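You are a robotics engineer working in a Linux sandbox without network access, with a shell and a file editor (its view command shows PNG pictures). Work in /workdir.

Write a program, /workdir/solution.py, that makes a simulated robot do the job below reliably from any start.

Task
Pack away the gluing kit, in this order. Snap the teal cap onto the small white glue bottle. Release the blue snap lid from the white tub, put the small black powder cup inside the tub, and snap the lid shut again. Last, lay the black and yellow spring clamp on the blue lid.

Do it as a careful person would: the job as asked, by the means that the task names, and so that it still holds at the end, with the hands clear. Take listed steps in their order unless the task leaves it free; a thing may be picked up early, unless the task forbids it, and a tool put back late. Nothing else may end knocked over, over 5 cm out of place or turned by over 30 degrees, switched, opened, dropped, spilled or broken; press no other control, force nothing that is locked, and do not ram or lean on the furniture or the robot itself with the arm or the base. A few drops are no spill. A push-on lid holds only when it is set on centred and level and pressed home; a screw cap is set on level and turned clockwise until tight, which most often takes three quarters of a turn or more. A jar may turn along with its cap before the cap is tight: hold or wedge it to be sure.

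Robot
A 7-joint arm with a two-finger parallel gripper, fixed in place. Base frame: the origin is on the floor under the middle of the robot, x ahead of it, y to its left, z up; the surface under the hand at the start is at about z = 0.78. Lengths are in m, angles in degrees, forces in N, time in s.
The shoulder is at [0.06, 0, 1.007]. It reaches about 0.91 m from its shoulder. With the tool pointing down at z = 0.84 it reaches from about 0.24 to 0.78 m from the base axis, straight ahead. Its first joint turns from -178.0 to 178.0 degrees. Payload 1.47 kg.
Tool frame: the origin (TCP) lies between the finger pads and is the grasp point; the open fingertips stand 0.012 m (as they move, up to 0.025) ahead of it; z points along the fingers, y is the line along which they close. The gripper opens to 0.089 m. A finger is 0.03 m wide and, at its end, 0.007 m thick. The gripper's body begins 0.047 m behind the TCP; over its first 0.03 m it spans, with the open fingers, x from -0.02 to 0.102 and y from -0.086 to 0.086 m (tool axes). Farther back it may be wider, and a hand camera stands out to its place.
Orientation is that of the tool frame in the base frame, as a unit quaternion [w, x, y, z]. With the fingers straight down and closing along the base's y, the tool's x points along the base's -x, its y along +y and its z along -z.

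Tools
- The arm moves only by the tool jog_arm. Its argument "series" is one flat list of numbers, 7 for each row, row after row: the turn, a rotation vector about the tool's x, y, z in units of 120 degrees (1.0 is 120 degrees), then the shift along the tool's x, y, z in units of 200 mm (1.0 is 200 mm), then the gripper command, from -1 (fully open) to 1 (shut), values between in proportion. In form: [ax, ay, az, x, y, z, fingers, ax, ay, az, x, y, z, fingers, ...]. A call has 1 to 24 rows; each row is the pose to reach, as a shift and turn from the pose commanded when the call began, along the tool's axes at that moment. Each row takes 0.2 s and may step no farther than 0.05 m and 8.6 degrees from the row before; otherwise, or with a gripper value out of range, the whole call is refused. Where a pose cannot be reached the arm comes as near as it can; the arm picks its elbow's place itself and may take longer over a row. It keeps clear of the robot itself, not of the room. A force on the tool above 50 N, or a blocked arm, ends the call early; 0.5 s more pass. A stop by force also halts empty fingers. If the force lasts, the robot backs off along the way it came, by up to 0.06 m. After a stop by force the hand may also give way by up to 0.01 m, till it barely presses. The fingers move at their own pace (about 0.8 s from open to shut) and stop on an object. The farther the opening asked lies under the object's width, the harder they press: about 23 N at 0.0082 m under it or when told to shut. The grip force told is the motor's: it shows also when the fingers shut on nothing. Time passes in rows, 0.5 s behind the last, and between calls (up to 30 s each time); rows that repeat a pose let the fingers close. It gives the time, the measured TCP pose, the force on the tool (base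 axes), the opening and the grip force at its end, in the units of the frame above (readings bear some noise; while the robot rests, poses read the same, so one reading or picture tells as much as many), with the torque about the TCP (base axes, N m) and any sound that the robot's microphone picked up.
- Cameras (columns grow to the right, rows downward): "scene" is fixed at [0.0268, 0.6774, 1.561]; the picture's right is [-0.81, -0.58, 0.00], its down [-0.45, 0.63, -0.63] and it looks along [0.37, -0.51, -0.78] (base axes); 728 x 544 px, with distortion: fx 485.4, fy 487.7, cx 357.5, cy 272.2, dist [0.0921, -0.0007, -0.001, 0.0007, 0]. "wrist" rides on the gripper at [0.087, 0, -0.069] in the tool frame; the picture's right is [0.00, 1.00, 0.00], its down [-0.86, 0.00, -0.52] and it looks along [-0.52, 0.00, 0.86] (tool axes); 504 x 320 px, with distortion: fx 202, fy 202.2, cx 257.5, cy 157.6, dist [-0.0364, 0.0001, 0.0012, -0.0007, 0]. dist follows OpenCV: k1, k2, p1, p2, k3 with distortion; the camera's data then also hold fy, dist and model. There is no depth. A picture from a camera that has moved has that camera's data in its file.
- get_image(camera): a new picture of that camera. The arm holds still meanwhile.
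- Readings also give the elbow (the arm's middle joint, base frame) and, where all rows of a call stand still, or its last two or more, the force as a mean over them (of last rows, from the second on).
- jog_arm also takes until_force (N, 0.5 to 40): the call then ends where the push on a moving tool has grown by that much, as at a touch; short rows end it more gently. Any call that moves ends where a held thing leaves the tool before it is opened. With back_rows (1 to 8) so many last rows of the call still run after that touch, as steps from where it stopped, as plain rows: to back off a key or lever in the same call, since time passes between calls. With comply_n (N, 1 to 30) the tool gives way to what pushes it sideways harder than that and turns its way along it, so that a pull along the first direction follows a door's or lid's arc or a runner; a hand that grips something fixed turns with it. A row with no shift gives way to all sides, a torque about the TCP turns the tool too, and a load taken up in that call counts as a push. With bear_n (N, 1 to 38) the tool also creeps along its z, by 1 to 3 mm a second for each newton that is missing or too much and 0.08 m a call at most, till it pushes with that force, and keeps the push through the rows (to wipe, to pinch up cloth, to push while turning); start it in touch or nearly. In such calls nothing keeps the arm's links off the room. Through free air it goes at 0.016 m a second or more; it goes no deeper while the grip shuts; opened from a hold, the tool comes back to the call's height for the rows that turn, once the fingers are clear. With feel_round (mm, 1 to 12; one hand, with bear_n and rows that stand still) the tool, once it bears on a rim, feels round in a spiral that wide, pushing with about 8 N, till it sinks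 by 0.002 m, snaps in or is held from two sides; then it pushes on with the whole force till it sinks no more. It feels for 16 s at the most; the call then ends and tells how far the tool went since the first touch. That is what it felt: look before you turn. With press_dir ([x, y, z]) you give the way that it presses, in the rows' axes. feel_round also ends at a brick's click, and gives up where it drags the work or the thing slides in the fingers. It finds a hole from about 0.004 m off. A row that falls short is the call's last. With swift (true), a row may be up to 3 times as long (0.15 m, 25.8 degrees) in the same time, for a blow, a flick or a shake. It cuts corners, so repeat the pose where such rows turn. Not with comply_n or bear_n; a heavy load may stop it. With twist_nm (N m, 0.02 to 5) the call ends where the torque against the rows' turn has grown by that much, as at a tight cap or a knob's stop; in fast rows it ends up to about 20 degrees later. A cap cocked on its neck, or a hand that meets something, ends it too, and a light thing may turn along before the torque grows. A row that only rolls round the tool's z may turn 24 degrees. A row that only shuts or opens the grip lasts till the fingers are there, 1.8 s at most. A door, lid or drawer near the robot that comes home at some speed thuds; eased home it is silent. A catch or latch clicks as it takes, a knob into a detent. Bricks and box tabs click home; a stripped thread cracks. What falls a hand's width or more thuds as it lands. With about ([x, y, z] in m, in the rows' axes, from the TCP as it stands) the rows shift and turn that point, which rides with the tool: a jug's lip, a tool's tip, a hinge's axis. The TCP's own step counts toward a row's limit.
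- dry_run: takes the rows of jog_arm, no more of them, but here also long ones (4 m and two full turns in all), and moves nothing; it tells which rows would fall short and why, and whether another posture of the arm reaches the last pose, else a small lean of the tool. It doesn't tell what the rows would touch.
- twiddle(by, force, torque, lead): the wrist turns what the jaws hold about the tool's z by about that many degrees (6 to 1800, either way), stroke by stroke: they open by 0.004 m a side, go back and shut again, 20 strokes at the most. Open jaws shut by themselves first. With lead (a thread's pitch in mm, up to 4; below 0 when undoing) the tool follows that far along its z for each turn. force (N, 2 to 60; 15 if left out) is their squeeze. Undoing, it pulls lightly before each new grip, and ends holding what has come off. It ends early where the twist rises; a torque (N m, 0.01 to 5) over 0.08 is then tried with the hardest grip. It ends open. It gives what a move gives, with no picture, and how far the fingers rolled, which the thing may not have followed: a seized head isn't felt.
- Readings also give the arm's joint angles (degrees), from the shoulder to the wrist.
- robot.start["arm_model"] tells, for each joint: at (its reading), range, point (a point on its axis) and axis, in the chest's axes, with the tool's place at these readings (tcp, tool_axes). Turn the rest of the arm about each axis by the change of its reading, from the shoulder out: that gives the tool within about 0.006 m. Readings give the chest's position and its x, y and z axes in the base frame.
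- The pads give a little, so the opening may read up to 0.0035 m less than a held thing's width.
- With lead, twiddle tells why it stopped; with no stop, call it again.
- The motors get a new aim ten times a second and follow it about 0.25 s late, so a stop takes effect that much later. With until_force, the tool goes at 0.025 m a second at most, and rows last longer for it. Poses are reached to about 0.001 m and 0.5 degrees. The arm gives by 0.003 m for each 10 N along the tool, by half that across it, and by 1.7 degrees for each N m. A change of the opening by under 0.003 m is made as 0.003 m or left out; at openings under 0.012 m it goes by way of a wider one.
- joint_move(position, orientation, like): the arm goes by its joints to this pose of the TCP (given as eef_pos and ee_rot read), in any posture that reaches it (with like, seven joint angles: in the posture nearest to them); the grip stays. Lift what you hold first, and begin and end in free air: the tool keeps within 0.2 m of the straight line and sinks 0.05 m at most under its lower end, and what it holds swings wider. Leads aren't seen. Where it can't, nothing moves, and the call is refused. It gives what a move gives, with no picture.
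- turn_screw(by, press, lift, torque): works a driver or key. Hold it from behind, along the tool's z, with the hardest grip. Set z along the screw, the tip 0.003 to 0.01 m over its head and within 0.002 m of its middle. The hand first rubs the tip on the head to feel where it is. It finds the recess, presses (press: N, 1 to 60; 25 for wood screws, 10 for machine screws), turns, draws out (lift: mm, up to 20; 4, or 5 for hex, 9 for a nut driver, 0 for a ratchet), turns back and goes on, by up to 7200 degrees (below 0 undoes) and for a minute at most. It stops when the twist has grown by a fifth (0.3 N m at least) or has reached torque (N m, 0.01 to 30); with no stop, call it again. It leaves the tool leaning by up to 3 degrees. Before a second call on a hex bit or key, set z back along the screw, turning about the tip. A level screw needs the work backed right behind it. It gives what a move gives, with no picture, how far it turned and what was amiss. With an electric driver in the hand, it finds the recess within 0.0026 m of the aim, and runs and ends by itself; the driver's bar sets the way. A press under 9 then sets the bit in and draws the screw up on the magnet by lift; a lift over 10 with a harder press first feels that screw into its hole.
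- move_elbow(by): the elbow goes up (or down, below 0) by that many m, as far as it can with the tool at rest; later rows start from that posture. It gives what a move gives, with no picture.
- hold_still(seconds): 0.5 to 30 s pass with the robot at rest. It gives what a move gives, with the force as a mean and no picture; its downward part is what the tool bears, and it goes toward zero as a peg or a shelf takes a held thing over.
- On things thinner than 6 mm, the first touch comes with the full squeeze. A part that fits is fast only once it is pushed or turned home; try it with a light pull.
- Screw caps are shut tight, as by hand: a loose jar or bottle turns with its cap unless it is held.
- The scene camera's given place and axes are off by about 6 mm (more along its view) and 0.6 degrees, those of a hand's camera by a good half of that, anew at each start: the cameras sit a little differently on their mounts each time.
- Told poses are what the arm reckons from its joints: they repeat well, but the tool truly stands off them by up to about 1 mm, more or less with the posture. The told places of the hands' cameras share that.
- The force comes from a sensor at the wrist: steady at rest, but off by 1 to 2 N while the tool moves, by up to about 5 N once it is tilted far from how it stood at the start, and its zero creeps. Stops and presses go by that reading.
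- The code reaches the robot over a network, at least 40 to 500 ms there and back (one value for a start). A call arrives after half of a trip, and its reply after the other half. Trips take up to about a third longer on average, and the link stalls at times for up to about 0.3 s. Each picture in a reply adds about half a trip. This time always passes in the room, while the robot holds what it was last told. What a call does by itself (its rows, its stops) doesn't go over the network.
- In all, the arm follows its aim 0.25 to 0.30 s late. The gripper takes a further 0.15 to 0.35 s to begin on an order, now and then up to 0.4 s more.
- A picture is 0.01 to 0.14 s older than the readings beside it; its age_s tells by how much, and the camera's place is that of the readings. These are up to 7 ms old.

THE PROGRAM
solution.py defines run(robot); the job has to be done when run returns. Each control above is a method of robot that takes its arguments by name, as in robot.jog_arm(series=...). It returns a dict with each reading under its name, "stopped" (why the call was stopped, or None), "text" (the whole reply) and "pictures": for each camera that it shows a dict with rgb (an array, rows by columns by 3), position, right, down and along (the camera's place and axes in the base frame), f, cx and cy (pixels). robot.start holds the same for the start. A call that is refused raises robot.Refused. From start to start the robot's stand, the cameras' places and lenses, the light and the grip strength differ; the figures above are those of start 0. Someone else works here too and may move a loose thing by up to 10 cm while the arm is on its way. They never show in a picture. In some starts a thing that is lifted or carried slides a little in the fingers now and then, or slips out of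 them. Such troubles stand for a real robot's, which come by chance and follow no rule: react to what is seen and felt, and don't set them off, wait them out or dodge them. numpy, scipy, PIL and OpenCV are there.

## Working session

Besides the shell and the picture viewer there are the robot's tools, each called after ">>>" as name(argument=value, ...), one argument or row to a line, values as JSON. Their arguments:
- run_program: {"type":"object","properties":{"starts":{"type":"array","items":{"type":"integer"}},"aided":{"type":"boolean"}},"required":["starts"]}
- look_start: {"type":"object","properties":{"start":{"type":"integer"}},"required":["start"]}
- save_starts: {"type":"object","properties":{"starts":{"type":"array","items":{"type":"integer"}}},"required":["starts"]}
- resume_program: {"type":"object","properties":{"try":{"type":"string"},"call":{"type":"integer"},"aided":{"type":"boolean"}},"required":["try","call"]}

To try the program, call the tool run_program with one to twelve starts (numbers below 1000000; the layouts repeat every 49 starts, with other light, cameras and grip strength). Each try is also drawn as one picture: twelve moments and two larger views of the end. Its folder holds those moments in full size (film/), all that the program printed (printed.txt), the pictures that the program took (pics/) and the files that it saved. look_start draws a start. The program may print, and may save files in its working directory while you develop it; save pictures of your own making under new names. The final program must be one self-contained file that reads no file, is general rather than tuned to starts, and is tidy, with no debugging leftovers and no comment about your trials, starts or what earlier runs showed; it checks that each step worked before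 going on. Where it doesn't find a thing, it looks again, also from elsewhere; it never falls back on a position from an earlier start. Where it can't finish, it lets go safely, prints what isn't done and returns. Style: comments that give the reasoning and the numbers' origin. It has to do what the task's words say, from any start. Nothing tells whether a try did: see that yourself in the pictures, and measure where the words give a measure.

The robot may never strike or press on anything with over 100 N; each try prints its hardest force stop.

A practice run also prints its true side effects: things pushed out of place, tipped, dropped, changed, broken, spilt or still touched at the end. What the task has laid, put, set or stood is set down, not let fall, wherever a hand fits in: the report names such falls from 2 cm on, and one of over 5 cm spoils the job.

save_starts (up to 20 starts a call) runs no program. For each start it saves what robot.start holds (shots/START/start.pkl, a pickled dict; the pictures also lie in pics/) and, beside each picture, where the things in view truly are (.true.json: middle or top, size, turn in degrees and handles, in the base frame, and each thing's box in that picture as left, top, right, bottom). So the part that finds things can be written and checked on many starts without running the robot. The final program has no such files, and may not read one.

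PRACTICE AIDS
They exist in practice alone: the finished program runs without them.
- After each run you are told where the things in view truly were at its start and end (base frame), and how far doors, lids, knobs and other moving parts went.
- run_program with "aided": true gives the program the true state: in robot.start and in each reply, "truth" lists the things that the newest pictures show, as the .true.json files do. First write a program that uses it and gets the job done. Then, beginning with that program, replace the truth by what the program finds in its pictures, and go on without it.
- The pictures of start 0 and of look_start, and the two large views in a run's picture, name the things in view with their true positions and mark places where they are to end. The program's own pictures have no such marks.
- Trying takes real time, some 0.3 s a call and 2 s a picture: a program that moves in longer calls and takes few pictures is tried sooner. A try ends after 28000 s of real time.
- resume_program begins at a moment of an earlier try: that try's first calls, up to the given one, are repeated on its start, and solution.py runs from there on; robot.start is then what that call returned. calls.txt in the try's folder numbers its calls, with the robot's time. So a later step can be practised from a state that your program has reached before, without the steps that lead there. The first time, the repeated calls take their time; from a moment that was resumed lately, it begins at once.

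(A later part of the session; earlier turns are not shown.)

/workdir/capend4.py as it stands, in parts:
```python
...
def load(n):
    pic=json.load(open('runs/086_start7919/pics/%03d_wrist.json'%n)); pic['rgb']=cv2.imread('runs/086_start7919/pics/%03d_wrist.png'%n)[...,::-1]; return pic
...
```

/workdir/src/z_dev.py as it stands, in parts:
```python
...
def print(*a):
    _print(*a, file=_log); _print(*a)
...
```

>>> run_program(
  starts=[128,129,130,131,132,133,134,135,136,137,138,139],
)

```text
start 128: the program ran to its end; ended at 513 s after 334 calls; force stops 0; side effects: none; picture: runs/098_start128/film.png
truly, at the start (base frame, m): instant glue bottle middle [0.643, 0.134, 0.823], turned -45.0 degrees; soda tub middle [0.403, 0.262, 0.815], turned -45.0 degrees; small powder cup middle [0.509, 0.368, 0.796], turned -45.0 degrees; spring clamp middle [0.25, 0.531, 0.792], turned -45.0 degrees; tub lid middle [0.403, 0.262, 0.848], turned -45.0 degrees; marked pipe middle [0.24, 0.707, 0.848], turned -45.0 degrees; pipe cradle middle [0.24, 0.707, 0.798], turned -45.0 degrees
truly, at the end (base frame, m): instant glue bottle middle [0.644, 0.134, 0.823], turned -45.0 degrees; soda tub middle [0.393, 0.255, 0.815], turned -45.0 degrees; spring clamp middle [0.403, 0.236, 0.865], turned -153.0 degrees; tub lid middle [0.393, 0.255, 0.848], turned -41.0 degrees; glue cap middle [0.644, 0.134, 0.86], turned 0.0 degrees; pipe lamp body middle [0.459, 0.543, 0.836], turned -69.0 degrees; teaspoon middle [0.739, 0.223, 0.787], turned 37.0 degrees
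Setback: the lid doesn't sit deep enough in the jaws
Setback: the lid doesn't sit deep enough in the jaws
The gluing kit is packed away.

start 129: the program ran to its end; ended at 424 s after 292 calls; force stops 0; side effects: none; picture: runs/098_start129/film.png
truly, at the start (base frame, m): instant glue bottle middle [0.679, 0.099, 0.823], turned -45.0 degrees; soda tub middle [0.438, 0.226, 0.815], turned -45.0 degrees; small powder cup middle [0.544, 0.333, 0.796], turned -45.0 degrees; spring clamp middle [0.285, 0.495, 0.792], turned -45.0 degrees; tub lid middle [0.438, 0.226, 0.848], turned -45.0 degrees; glue cap middle [0.608, 0.029, 0.794], turned -45.0 degrees
truly, at the end (base frame, m): instant glue bottle middle [0.68, 0.1, 0.823], turned -45.0 degrees; soda tub middle [0.436, 0.228, 0.815], turned -44.0 degrees; spring clamp middle [0.443, 0.207, 0.865], turned -157.0 degrees; tub lid middle [0.436, 0.228, 0.848], turned -66.0 degrees; glue cap middle [0.68, 0.1, 0.86], turned -47.0 degrees; pipe lamp body middle [0.494, 0.508, 0.836], turned -69.0 degrees; teaspoon middle [0.774, 0.188, 0.787], turned 37.0 degrees
truly, parts that move: kitchen scale tare button slides from 0 (shut) to 2 (open) mm: -0 at the start, -0 to -0 on the way, -0 at the end
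Setback: the lid didn't pop
The gluing kit is packed away.

start 130: the program ran to its end; ended at 451 s after 293 calls; force stops 0; side effects: none; picture: runs/098_start130/film.png
truly, at the start (base frame, m): instant glue bottle middle [0.643, 0.064, 0.823], turned -45.0 degrees; soda tub middle [0.403, 0.191, 0.815], turned -45.0 degrees; small powder cup middle [0.509, 0.297, 0.796], turned -45.0 degrees; spring clamp middle [0.25, 0.46, 0.792], turned -45.0 degrees; tub lid middle [0.403, 0.191, 0.848], turned -45.0 degrees; glue cap middle [0.573, -0.007, 0.794], turned -45.0 degrees
truly, at the end (base frame, m): instant glue bottle middle [0.644, 0.064, 0.823], turned -45.0 degrees; soda tub middle [0.401, 0.187, 0.815], turned -45.0 degrees; spring clamp middle [0.41, 0.166, 0.865], turned -157.0 degrees; tub lid middle [0.401, 0.187, 0.848], turned 0.0 degrees; glue cap middle [0.644, 0.064, 0.86], turned -45.0 degrees; pipe lamp body middle [0.458, 0.473, 0.836], turned -69.0 degrees; teaspoon middle [0.739, 0.152, 0.787], turned 37.0 degrees
truly, parts that move: kitchen scale tare button slides from 0 (shut) to 2 (open) mm: -0 at the start, -0 to -0 on the way, -0 at the end
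Setback: the held thing slipped out of the fingers
The gluing kit is packed away.

start 131: the program ran to its end; ended at 439 s after 269 calls; force stops 0; side effects: none; picture: runs/098_start131/film.png
truly, at the start (base frame, m): instant glue bottle middle [0.643, 0.135, 0.823], turned -45.0 degrees; soda tub middle [0.403, 0.262, 0.815], turned -45.0 degrees; small powder cup middle [0.509, 0.368, 0.796], turned -45.0 degrees; spring clamp middle [0.25, 0.531, 0.792], turned -45.0 degrees; tub lid middle [0.403, 0.262, 0.848], turned -45.0 degrees
truly, at the end (base frame, m): instant glue bottle middle [0.645, 0.136, 0.823], turned -45.0 degrees; soda tub middle [0.397, 0.257, 0.815], turned -44.0 degrees; spring clamp middle [0.411, 0.241, 0.865], turned -136.0 degrees; tub lid middle [0.397, 0.257, 0.848], turned -45.0 degrees; pipe lamp body middle [0.458, 0.543, 0.836], turned -69.0 degrees; glue cap middle [0.645, 0.136, 0.86], turned -49.0 degrees
The gluing kit is packed away.

start 132: the program ran to its end; ended at 369 s after 258 calls; force stops 0; side effects: none; picture: runs/098_start132/film.png
truly, at the start (base frame, m): instant glue bottle middle [0.679, 0.099, 0.823], turned -45.0 degrees; soda tub middle [0.438, 0.226, 0.815], turned -45.0 degrees; small powder cup middle [0.544, 0.333, 0.796], turned -45.0 degrees; spring clamp middle [0.285, 0.495, 0.792], turned -45.0 degrees; tub lid middle [0.438, 0.226, 0.848], turned -45.0 degrees; pipe lamp body middle [0.494, 0.508, 0.836], turned -69.0 degrees; marked pipe middle [0.276, 0.672, 0.848], turned -45.0 degrees; pipe cradle middle [0.276, 0.672, 0.798], turned -45.0 degrees
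truly, at the end (base frame, m): instant glue bottle middle [0.681, 0.098, 0.823], turned -45.0 degrees; soda tub middle [0.431, 0.227, 0.815], turned -46.0 degrees; spring clamp middle [0.444, 0.207, 0.865], turned -157.0 degrees; tub lid middle [0.431, 0.227, 0.848], turned -92.0 degrees; glue cap middle [0.681, 0.098, 0.86], turned -49.0 degrees; pipe lamp body middle [0.494, 0.508, 0.836], turned -69.0 degrees; teaspoon middle [0.774, 0.188, 0.787], turned 37.0 degrees
truly, parts that move: kitchen scale tare button slides from 0 (shut) to 2 (open) mm: -0 at the start, -0 to -0 on the way, -0 at the end
The gluing kit is packed away.

start 133: the program ran to its end; ended at 375 s after 259 calls; force stops 0; side effects: none; picture: runs/098_start133/film.png
truly, at the start (base frame, m): instant glue bottle middle [0.643, 0.135, 0.823], turned -45.0 degrees; soda tub middle [0.403, 0.262, 0.815], turned -45.0 degrees; small powder cup middle [0.509, 0.368, 0.796], turned -45.0 degrees; spring clamp middle [0.25, 0.531, 0.792], turned -45.0 degrees; tub lid middle [0.403, 0.262, 0.848], turned -45.0 degrees; glue cap middle [0.573, 0.064, 0.794], turned -45.0 degrees
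truly, at the end (base frame, m): instant glue bottle middle [0.645, 0.135, 0.823], turned -45.0 degrees; soda tub middle [0.397, 0.26, 0.815], turned -47.0 degrees; spring clamp middle [0.412, 0.243, 0.865], turned -135.0 degrees; tub lid middle [0.397, 0.26, 0.848], turned -47.0 degrees; pipe lamp body middle [0.458, 0.543, 0.836], turned -69.0 degrees; glue cap middle [0.645, 0.135, 0.86], turned -2.0 degrees
truly, parts that move: test lamp switch turns from -12 (shut) to 12 (open) degrees: -12 at the start, -12 to -12 on the way, -12 at the end
The gluing kit is packed away.

start 134: the program ran to its end; ended at 402 s after 253 calls; force stops 0; side effects: none; picture: runs/098_start134/film.png
truly, at the start (base frame, m): instant glue bottle middle [0.679, 0.099, 0.823], turned -45.0 degrees; soda tub middle [0.438, 0.226, 0.815], turned -45.0 degrees; small powder cup middle [0.544, 0.333, 0.796], turned -45.0 degrees; spring clamp middle [0.285, 0.495, 0.792], turned -45.0 degrees; tub lid middle [0.438, 0.226, 0.848], turned -45.0 degrees; pipe lamp body middle [0.494, 0.508, 0.836], turned -69.0 degrees; marked pipe middle [0.276, 0.672, 0.848], turned -45.0 degrees
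truly, at the end (base frame, m): instant glue bottle middle [0.679, 0.099, 0.823], turned -45.0 degrees; soda tub middle [0.433, 0.226, 0.815], turned -45.0 degrees; spring clamp middle [0.442, 0.207, 0.865], turned -157.0 degrees; tub lid middle [0.433, 0.226, 0.848], turned -96.0 degrees; glue cap middle [0.679, 0.099, 0.86], turned -44.0 degrees; pipe lamp body middle [0.494, 0.508, 0.836], turned -69.0 degrees; teaspoon middle [0.774, 0.188, 0.787], turned 37.0 degrees
The gluing kit is packed away.

start 135: the program ran to its end; ended at 368 s after 258 calls; force stops 0; side effects: none; picture: runs/098_start135/film.png
truly, at the start (base frame, m): instant glue bottle middle [0.643, 0.134, 0.823], turned -45.0 degrees; soda tub middle [0.403, 0.262, 0.815], turned -45.0 degrees; small powder cup middle [0.509, 0.368, 0.796], turned -45.0 degrees; spring clamp middle [0.25, 0.531, 0.792], turned -45.0 degrees; tub lid middle [0.403, 0.262, 0.848], turned -45.0 degrees; pipe lamp body middle [0.459, 0.543, 0.836], turned -69.0 degrees; glue cap middle [0.573, 0.064, 0.794], turned -45.0 degrees
truly, at the end (base frame, m): instant glue bottle middle [0.644, 0.135, 0.823], turned -45.0 degrees; soda tub middle [0.4, 0.26, 0.815], turned -45.0 degrees; spring clamp middle [0.416, 0.245, 0.865], turned -134.0 degrees; tub lid middle [0.4, 0.26, 0.848], turned -90.0 degrees; pipe lamp body middle [0.459, 0.543, 0.836], turned -69.0 degrees; glue cap middle [0.644, 0.135, 0.86], turned -22.0 degrees
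The gluing kit is packed away.

start 136: the program ran to its end; ended at 420 s after 255 calls; force stops 0; side effects: none; picture: runs/098_start136/film.png
truly, at the start (base frame, m): instant glue bottle middle [0.679, 0.099, 0.823], turned -45.0 degrees; soda tub middle [0.438, 0.226, 0.815], turned -45.0 degrees; small powder cup middle [0.544, 0.333, 0.796], turned -45.0 degrees; spring clamp middle [0.285, 0.495, 0.792], turned -45.0 degrees; tub lid middle [0.438, 0.226, 0.848], turned -45.0 degrees; glue cap middle [0.608, 0.029, 0.794], turned -45.0 degrees
truly, at the end (base frame, m): instant glue bottle middle [0.679, 0.099, 0.823], turned -45.0 degrees; soda tub middle [0.435, 0.226, 0.815], turned -44.0 degrees; spring clamp middle [0.445, 0.205, 0.865], turned -158.0 degrees; tub lid middle [0.435, 0.226, 0.848], turned -89.0 degrees; glue cap middle [0.679, 0.099, 0.86], turned -45.0 degrees; pipe lamp body middle [0.494, 0.508, 0.836], turned -69.0 degrees; teaspoon middle [0.774, 0.188, 0.787], turned 37.0 degrees
truly, parts that move: test lamp switch turns from -12 (shut) to 12 (open) degrees: -12 at the start, -12 to -12 on the way, -12 at the end
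The gluing kit is packed away.

start 137: the program ran to its end; ended at 445 s after 282 calls; force stops 0; side effects: none; picture: runs/098_start137/film.png
truly, at the start (base frame, m): instant glue bottle middle [0.679, 0.099, 0.823], turned -45.0 degrees; soda tub middle [0.438, 0.226, 0.815], turned -45.0 degrees; small powder cup middle [0.544, 0.333, 0.796], turned -45.0 degrees; spring clamp middle [0.285, 0.495, 0.792], turned -45.0 degrees; tub lid middle [0.438, 0.226, 0.848], turned -45.0 degrees; glue cap middle [0.608, 0.029, 0.794], turned -45.0 degrees
truly, at the end (base frame, m): instant glue bottle middle [0.68, 0.099, 0.823], turned -45.0 degrees; soda tub middle [0.43, 0.224, 0.815], turned -44.0 degrees; spring clamp middle [0.443, 0.205, 0.865], turned -146.0 degrees; tub lid middle [0.43, 0.224, 0.848], turned -37.0 degrees; pipe lamp body middle [0.494, 0.508, 0.836], turned -69.0 degrees; glue cap middle [0.68, 0.099, 0.86], turned -43.0 degrees
truly, parts that move: test lamp switch turns from -12 (shut) to 12 (open) degrees: -12 at the start, -12 to -12 on the way, -12 at the end
Setback: the lid doesn't sit deep enough in the jaws
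The gluing kit is packed away.

start 138: the program ran to its end; ended at 428 s after 308 calls; force stops 0; side effects: none; picture: runs/098_start138/film.png
truly, at the start (base frame, m): instant glue bottle middle [0.679, 0.099, 0.823], turned -45.0 degrees; soda tub middle [0.438, 0.226, 0.815], turned -45.0 degrees; small powder cup middle [0.544, 0.333, 0.796], turned -45.0 degrees; spring clamp middle [0.285, 0.495, 0.792], turned -45.0 degrees; tub lid middle [0.438, 0.226, 0.848], turned -45.0 degrees; glue cap middle [0.608, 0.029, 0.794], turned -45.0 degrees
truly, at the end (base frame, m): instant glue bottle middle [0.679, 0.099, 0.823], turned -45.0 degrees; soda tub middle [0.436, 0.22, 0.815], turned -45.0 degrees; spring clamp middle [0.445, 0.2, 0.865], turned -157.0 degrees; tub lid middle [0.436, 0.22, 0.848], turned -68.0 degrees; glue cap middle [0.679, 0.099, 0.86], turned -37.0 degrees; pipe lamp body middle [0.494, 0.508, 0.836], turned -69.0 degrees; teaspoon middle [0.774, 0.188, 0.787], turned 37.0 degrees
truly, parts that move: kitchen scale tare button slides from 0 (shut) to 2 (open) mm: -0 at the start, -0 to -0 on the way, -0 at the end
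Setback: the top of the blue lid is not at the height it should be
The gluing kit is packed away.

start 139: the program ran to its end; ended at 393 s after 281 calls; force stops 0; side effects: none; picture: runs/098_start139/film.png
truly, at the start (base frame, m): instant glue bottle middle [0.679, 0.099, 0.823], turned -45.0 degrees; soda tub middle [0.438, 0.226, 0.815], turned -45.0 degrees; small powder cup middle [0.544, 0.333, 0.796], turned -45.0 degrees; spring clamp middle [0.285, 0.495, 0.792], turned -45.0 degrees; tub lid middle [0.438, 0.226, 0.848], turned -45.0 degrees
truly, at the end (base frame, m): instant glue bottle middle [0.678, 0.098, 0.823], turned -45.0 degrees; soda tub middle [0.432, 0.227, 0.815], turned -45.0 degrees; spring clamp middle [0.424, 0.247, 0.865], turned 23.0 degrees; tub lid middle [0.432, 0.227, 0.848], turned -1.0 degrees; pipe lamp body middle [0.494, 0.508, 0.836], turned -69.0 degrees; glue cap middle [0.678, 0.098, 0.86], turned -46.0 degrees
truly, parts that move: kitchen scale tare button slides from 0 (shut) to 2 (open) mm: -0 at the start, -0 to -0 on the way, -0 at the end
The gluing kit is packed away.
```

```bash
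cd /workdir && ls && cmp solution.py solution_098.py; python cupshots.py 098; ls runs/098_start130 runs/098_start130/film; cat runs/098_start130/printed.txt
```

```text
build.sh
capend.py
capend2.py
capend3.py
capend4.py
capend5.py
capend6.py
cupshots.py
data.py
dev.py
last.sh
lib0.py
mkexp.py
mont.py
mounts.pkl
moved.py
pics
runs
shots
solution.py
solution_066.py
solution_072.py
solution_085.py
solution_089.py
solution_098.py
src
src_bak_046
src_bak_058
src_bak_066
src_bak_072
src_bak_085
src_bak_098
start0
sum.sh
t10.py
t11.py
t12.py
t13.py
t14.py
t15.py
t16.py
t2.py
t20.py
t21.py
t22.py
t3.py
t4.py
t5.py
t6.py
t7.py
t8.py
t9.py
t_cal.py
tab.py
runs/098_start130:
calls.txt
film
film.png
pics
printed.txt
solution.py

runs/098_start130/film:
00_0s.png
01_17s.png
02_47s.png
03_68s.png
04_105s.png
05_132s.png
06_168s.png
07_213s.png
08_266s.png
09_313s.png
10_385s.png
11_451s.png
Setback: the held thing slipped out of the fingers
The gluing kit is packed away.
```

View /tmp/cups.png

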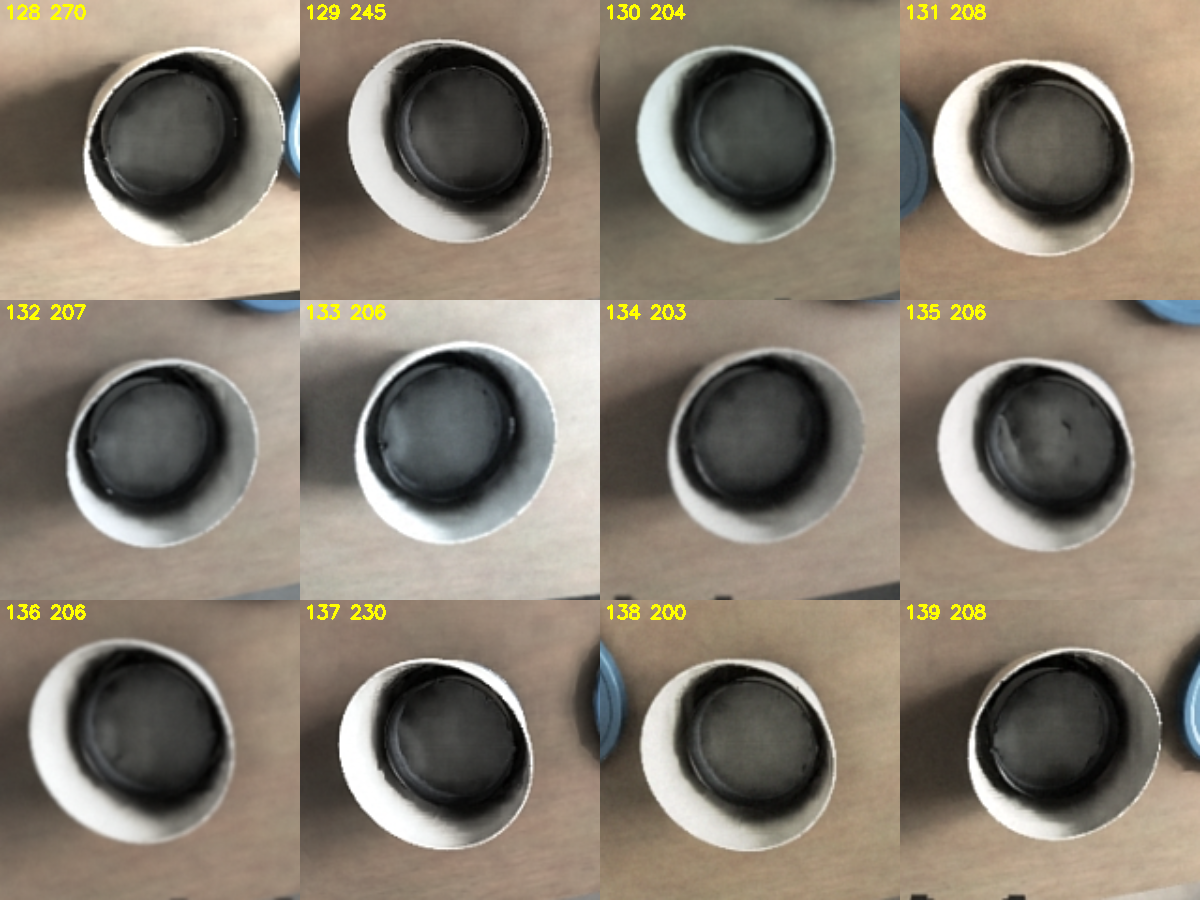

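```bash
cd /workdir && cat cupshots.py; cat mont.py; cut -c1-170 runs/098_start130/calls.txt | head -150; ls runs/098_start130/pics | wc -l
```

```text
import sys, glob, json, cv2, numpy as np
# per run: the last look from above in which the tub's mouth is open (dark, not blue)
tubs=[(0.403,0.262),(0.438,0.226),(0.474,0.262),(0.438,0.156),(0.403,0.191)]
tiles=[]
for d in sorted(glob.glob('runs/%s_start*' % sys.argv[1])):
    fs=sorted(glob.glob(d+'/pics/*_wrist.png'))
    def cam(f): return json.load(open(f[:-3]+'json'))
    c=cam(fs[-1]); c2=cam(fs[-2])
    mid=(np.array(c['position'])+np.array(c2['position']))/2
    a=np.array(c['along'])[:2]; tub=mid[:2]+a/np.linalg.norm(a)*0.047
    best=None
    for f in fs[:-2]:
        c=cam(f)
        if abs(c['position'][2]-1.009)>0.004: continue
        l=np.array([c['right'],c['down'],c['along']])@(np.array([*tub,0.82])-c['position'])
        u,v=int(c['cx']+c['f']*l[0]/l[2]),int(c['cy']+c['f']*l[1]/l[2])
        if np.hypot(*(tub-c['position'][:2]))>0.08 or not(60<u<444 and 20<v<260): continue
        im=cv2.imread(f); p=im[v-12:v+12,u-12:u+12].reshape(-1,3).mean(0)
        if p[0]<p[2]*1.25+5:
            im=cv2.copyMakeBorder(im,80,80,80,80,cv2.BORDER_CONSTANT); best=(f,im[v:v+160,u:u+160])
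    t=cv2.resize(best[1],(300,300)) if best else np.zeros((300,300,3),np.uint8)
    cv2.putText(t,d.split('_start')[1]+' '+(best[0][-13:-10] if best else ''),(4,18),0,0.6,(0,255,255),2); tiles.append(t)
while len(tiles)%4: tiles.append(tiles[0]*0)
cv2.imwrite('/tmp/cups.png',np.vstack([np.hstack(tiles[i:i+4]) for i in range(0,len(tiles),4)]))
import sys,cv2,numpy as np
# mont.py out cols scale files...
out,cols,sc=sys.argv[1],int(sys.argv[2]),float(sys.argv[3])
ims=[cv2.imread(f) for f in sys.argv[4:]]
ims=[cv2.resize(i,None,fx=sc,fy=sc,interpolation=cv2.INTER_CUBIC) for i in ims]
for i,f in zip(ims,sys.argv[4:]): cv2.putText(i,'/'.join(f.split('/')[-2:]),(4,14),0,.45,(0,255,255),1)
h=max(i.shape[0] for i in ims); w=max(i.shape[1] for i in ims)
rows=-(-len(ims)//cols); M=np.zeros((rows*h,cols*w,3),np.uint8)
for k,i in enumerate(ims): M[k//cols*h:k//cols*h+i.shape[0],k%cols*w:k%cols*w+i.shape[1]]=i
cv2.imwrite(out,M)
1 0.1 s get_image
2 5.9 s joint_move
3 7.8 s jog_arm
4 7.9 s get_image
5 9.8 s jog_arm
6 9.9 s get_image
7 11.7 s jog_arm
8 11.8 s get_image
9 13.6 s jog_arm
10 13.7 s get_image
11 15.4 s jog_arm
12 15.6 s get_image
13 17.4 s jog_arm
14 17.5 s get_image
15 19.3 s jog_arm
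16 19.4 s get_image
17 27.4 s jog_arm
18 34.0 s jog_arm
19 35.0 s jog_arm
20 35.2 s get_image
21 36.5 s jog_arm
22 36.7 s get_image
23 37.6 s dry_run
24 39.0 s jog_arm
25 41.2 s jog_arm
26 41.3 s get_image
27 42.5 s jog_arm
28 46.8 s jog_arm
29 48.1 s jog_arm
30 49.8 s jog_arm
31 53.9 s jog_arm
32 56.0 s jog_arm
33 57.1 s jog_arm
34 57.2 s get_image
35 58.6 s jog_arm
36 61.6 s jog_arm
37 61.8 s get_image
38 65.0 s jog_arm
39 67.9 s jog_arm
40 68.0 s get_image
41 69.4 s jog_arm
42 72.5 s jog_arm
43 72.6 s get_image
44 86.4 s jog_arm
45 88.1 s jog_arm
46 88.2 s get_image
47 89.6 s jog_arm
48 89.8 s get_image
49 91.4 s jog_arm
50 91.5 s get_image
51 92.9 s jog_arm
52 93.0 s get_image
53 93.9 s dry_run
54 95.2 s jog_arm
55 99.5 s jog_arm
56 99.6 s get_image
57 100.8 s jog_arm
58 103.8 s jog_arm
59 105.2 s jog_arm
60 106.5 s jog_arm
61 108.8 s jog_arm
62 109.0 s get_image
63 109.2 s dry_run
64 111.1 s jog_arm
65 112.2 s jog_arm
66 112.5 s get_image
67 113.7 s jog_arm
68 115.6 s jog_arm
69 117.7 s jog_arm
70 118.9 s jog_arm
71 120.4 s jog_arm
72 121.7 s jog_arm
73 123.2 s jog_arm
74 124.5 s jog_arm
75 124.7 s get_image
76 126.2 s jog_arm
77 126.4 s get_image
78 127.3 s dry_run
79 128.6 s jog_arm
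80 130.5 s jog_arm
81 130.6 s get_image
82 131.8 s jog_arm
83 134.5 s jog_arm
84 135.8 s jog_arm
85 137.5 s jog_arm
86 139.2 s jog_arm
87 140.9 s jog_arm
88 142.6 s jog_arm
89 144.3 s jog_arm
90 146.8 s jog_arm
91 148.3 s jog_arm
92 150.6 s jog_arm
93 150.8 s get_image
94 152.1 s jog_arm
95 152.3 s get_image
96 153.2 s dry_run
97 156.9 s jog_arm
98 162.4 s jog_arm
99 162.5 s get_image
100 163.7 s jog_arm
101 168.4 s jog_arm
102 170.4 s jog_arm
103 171.8 s jog_arm
104 173.3 s jog_arm
105 174.8 s jog_arm
106 176.2 s jog_arm
107 177.7 s jog_arm
108 179.2 s jog_arm
109 183.1 s jog_arm
110 184.8 s jog_arm
111 186.1 s jog_arm
112 189.2 s jog_arm
113 191.3 s jog_arm
114 194.8 s jog_arm
115 195.0 s get_image
116 196.3 s jog_arm
117 196.5 s get_image
118 197.3 s dry_run
119 198.9 s jog_arm
120 201.5 s jog_arm
121 201.6 s get_image
122 202.8 s jog_arm
123 205.9 s jog_arm
124 207.8 s jog_arm
125 209.7 s jog_arm
126 210.9 s jog_arm
127 211.1 s get_image
128 212.7 s jog_arm
129 212.9 s get_image
130 213.3 s dry_run
131 215.8 s jog_arm
132 220.0 s jog_arm
133 222.7 s jog_arm
134 223.9 s jog_arm
135 225.4 s jog_arm
136 226.7 s jog_arm
137 228.0 s jog_arm
138 230.5 s jog_arm
139 231.8 s jog_arm
140 233.0 s jog_arm
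141 235.3 s jog_arm
142 235.5 s get_image
143 237.1 s jog_arm
144 237.2 s get_image
145 239.2 s jog_arm
146 239.3 s get_image
147 240.7 s jog_arm
148 241.1 s get_image
149 241.5 s dry_run
150 242.8 s jog_arm
142
```

```bash
cd /workdir && sed -n 150,400p runs/098_start130/calls.txt | tr '\n' ';' ; echo; ls runs/098_start130/pics | tr '\n' ' '; cat sum.sh; cat last.sh
```

```text
150 242.8 s jog_arm;151 246.5 s jog_arm;152 246.7 s get_image;153 247.8 s jog_arm;154 251.1 s jog_arm;155 252.6 s jog_arm;156 253.9 s jog_arm;157 256.1 s jog_arm;158 256.2 s get_image;159 256.4 s dry_run;160 258.6 s jog_arm;161 259.6 s jog_arm;162 260.7 s jog_arm;163 260.9 s get_image;164 262.1 s jog_arm;165 266.2 s jog_arm;166 268.2 s jog_arm;167 269.5 s jog_arm;168 270.8 s jog_arm;169 272.1 s jog_arm;170 274.2 s jog_arm;171 275.5 s jog_arm;172 275.6 s get_image;173 277.1 s jog_arm;174 277.3 s get_image;175 279.6 s jog_arm;176 279.7 s get_image;177 281.3 s jog_arm;178 281.4 s get_image;179 282.3 s dry_run;180 283.8 s jog_arm;181 288.9 s jog_arm;182 289.0 s get_image;183 290.2 s jog_arm;184 293.3 s jog_arm;185 295.2 s jog_arm;186 297.0 s jog_arm;187 298.3 s jog_arm;188 298.4 s get_image;189 301.1 s jog_arm;190 302.5 s jog_arm;191 303.9 s jog_arm;192 304.0 s get_image;193 305.6 s jog_arm;194 305.7 s get_image;195 308.1 s jog_arm;196 308.2 s get_image;197 309.6 s jog_arm;198 309.8 s get_image;199 310.6 s dry_run;200 312.9 s jog_arm;201 318.2 s jog_arm;202 318.3 s get_image;203 319.5 s jog_arm;204 322.2 s jog_arm;205 323.4 s jog_arm;206 325.7 s jog_arm;207 328.0 s jog_arm;208 328.1 s get_image;209 329.5 s jog_arm;210 329.6 s get_image;211 330.5 s dry_run;212 332.9 s jog_arm;213 337.9 s jog_arm;214 338.1 s get_image;215 339.3 s jog_arm;216 340.4 s jog_arm;217 343.3 s jog_arm;218 345.2 s jog_arm;219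 347.2 s jog_arm;220 348.5 s jog_arm;221 348.7 s get_image;222 351.0 s jog_arm;223 351.2 s get_image;224 352.4 s jog_arm;225 354.7 s jog_arm;226 355.0 s get_image;227 357.4 s jog_arm;228 357.6 s get_image;229 358.1 s dry_run;230 360.2 s jog_arm;231 362.6 s jog_arm;232 362.7 s get_image;233 363.9 s jog_arm;234 365.6 s jog_arm;235 366.9 s jog_arm;236 368.0 s jog_arm;237 369.2 s jog_arm;238 370.6 s jog_arm;239 371.9 s jog_arm;240 373.3 s jog_arm;241 374.6 s jog_arm;242 375.9 s jog_arm;243 377.8 s jog_arm;244 379.0 s jog_arm;245 380.4 s jog_arm;246 382.4 s jog_arm;247 382.6 s get_image;248 384.2 s jog_arm;249 384.3 s get_image;250 385.2 s dry_run;251 387.2 s jog_arm;252 390.0 s jog_arm;253 390.1 s get_image;254 391.3 s jog_arm;255 394.0 s jog_arm;256 395.2 s jog_arm;257 396.9 s jog_arm;258 398.6 s jog_arm;259 400.3 s jog_arm;260 402.0 s jog_arm;261 403.6 s jog_arm;262 406.1 s jog_arm;263 407.9 s jog_arm;264 410.3 s jog_arm;265 410.4 s get_image;266 411.8 s jog_arm;267 412.1 s get_image;268 412.4 s dry_run;269 415.1 s jog_arm;270 419.4 s jog_arm;271 419.6 s get_image;272 420.8 s jog_arm;273 424.2 s jog_arm;274 426.3 s jog_arm;275 427.7 s jog_arm;276 430.0 s jog_arm;277 430.1 s get_image;278 430.4 s dry_run;279 434.3 s jog_arm;280 435.4 s jog_arm;281 435.5 s get_image;282 436.8 s jog_arm;283 438.2 s jog_arm;284 440.8 s jog_arm;285 442.0 s jog_arm;286 443.5 s jog_arm;287 444.7 s jog_arm;288 446.4 s jog_arm;289 447.7 s jog_arm;290 447.9 s get_image;291 449.4 s jog_arm;292 449.5 s get_image;293 451.2 s jog_arm;
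000_scene.json 000_scene.png 000_wrist.json 000_wrist.png 001_scene.json 001_scene.png 005_wrist.json 005_wrist.png 007_wrist.json 007_wrist.png 010_wrist.json 010_wrist.png 012_wrist.json 012_wrist.png 014_wrist.json 014_wrist.png 017_wrist.json 017_wrist.png 019_wrist.json 019_wrist.png 025_wrist.json 025_wrist.png 027_wrist.json 027_wrist.png 032_wrist.json 032_wrist.png 042_wrist.json 042_wrist.png 046_wrist.json 046_wrist.png 050_wrist.json 050_wrist.png 053_wrist.json 053_wrist.png 057_wrist.json 057_wrist.png 059_wrist.json 059_wrist.png 061_wrist.json 061_wrist.png 064_wrist.json 064_wrist.png 069_wrist.json 069_wrist.png 076_wrist.json 076_wrist.png 081_wrist.json 081_wrist.png 092_wrist.json 092_wrist.png 094_wrist.json 094_wrist.png 098_wrist.json 098_wrist.png 113_wrist.json 113_wrist.png 115_wrist.json 115_wrist.png 120_wrist.json 120_wrist.png 139_wrist.json 139_wrist.png 141_wrist.json 141_wrist.png 146_wrist.json 146_wrist.png 152_wrist.json 152_wrist.png 155_wrist.json 155_wrist.png 169_wrist.json 169_wrist.png 171_wrist.json 171_wrist.png 174_wrist.json 174_wrist.png 176_wrist.json 176_wrist.png 180_wrist.json 180_wrist.png 187_wrist.json 187_wrist.png 192_wrist.json 192_wrist.png 202_wrist.json 202_wrist.png 204_wrist.json 204_wrist.png 206_wrist.json 206_wrist.png 209_wrist.json 209_wrist.png 213_wrist.json 213_wrist.png 220_wrist.json 220_wrist.png 224_wrist.json 224_wrist.png 226_wrist.json 226_wrist.png 228_wrist.json 228_wrist.png 230_wrist.json 230_wrist.png 235_wrist.json 235_wrist.png 241_wrist.json 241_wrist.png 244_wrist.json 244_wrist.png 248_wrist.json 248_wrist.png 256_wrist.json 256_wrist.png 258_wrist.json 258_wrist.png 261_wrist.json 261_wrist.png 263_wrist.json 263_wrist.png 267_wrist.json 267_wrist.png 283_wrist.json 283_wrist.png 285_wrist.json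 285_wrist.png 290_wrist.json 290_wrist.png 303_wrist.json 303_wrist.png 305_wrist.json 305_wrist.png 309_wrist.json 309_wrist.png 316_wrist.json 316_wrist.png 320_wrist.json 320_wrist.png 329_wrist.json 329_wrist.png 331_wrist.json 331_wrist.png #!/bin/bash
# short summary of the logs of a run number
for d in /workdir/runs/$1_*; do echo "== $(basename $d) $(tail -1 $d/log.txt)"; grep -E "^Setback|Not done|Traceback|left the tool|^The gl" $d/log.txt | cut -c1-130 | uniq -c; done
#!/bin/bash
d=$(ls -d /workdir/runs/* | tail -${1:-1} | head -1); cat $d/log.txt 2>/dev/null || cat $d/printed.txt
```

View /workdir/runs/098_start130/film.png

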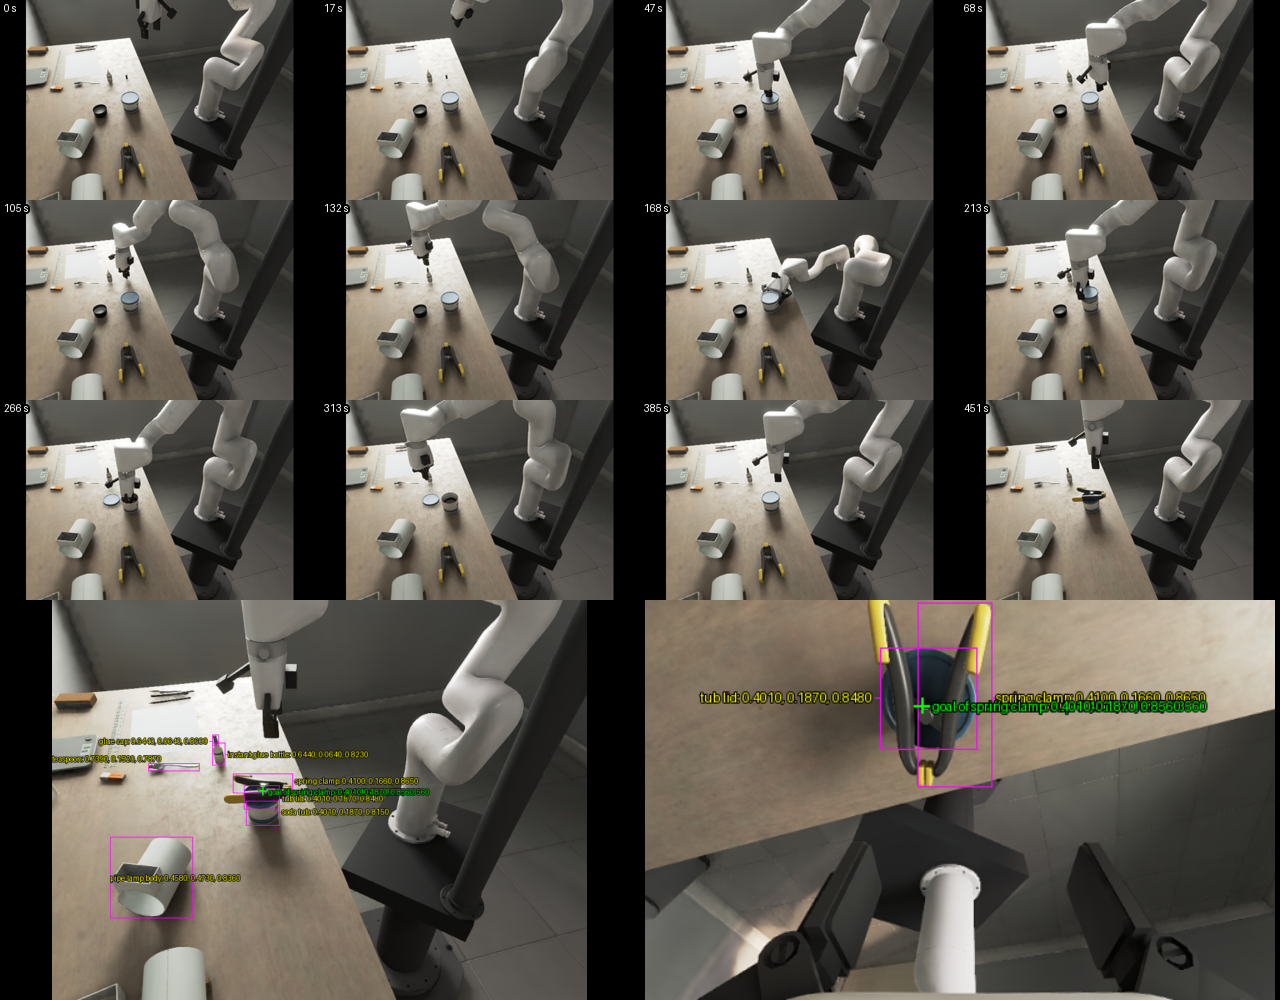

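```bash
cd /workdir && P=runs/098_start130/pics; python mont.py /tmp/m130.png 3 0.8 $P/209_wrist.png $P/213_wrist.png $P/220_wrist.png $P/224_wrist.png $P/226_wrist.png $P/228_wrist.png $P/230_wrist.png $P/235_wrist.png $P/241_wrist.png $P/244_wrist.png $P/248_wrist.png $P/256_wrist.png; for n in 220 224 226 228; do python -c "
import json;c=json.load(open('$P/${n}_wrist.json'));print($n,c['position'])"; done
```

```text
220 [0.6304, 0.2349, 0.8643]
224 [0.556, 0.2477, 1.009]
226 [0.5873, 0.1741, 1.0102]
228 [0.5907, 0.1751, 1.0099]
```

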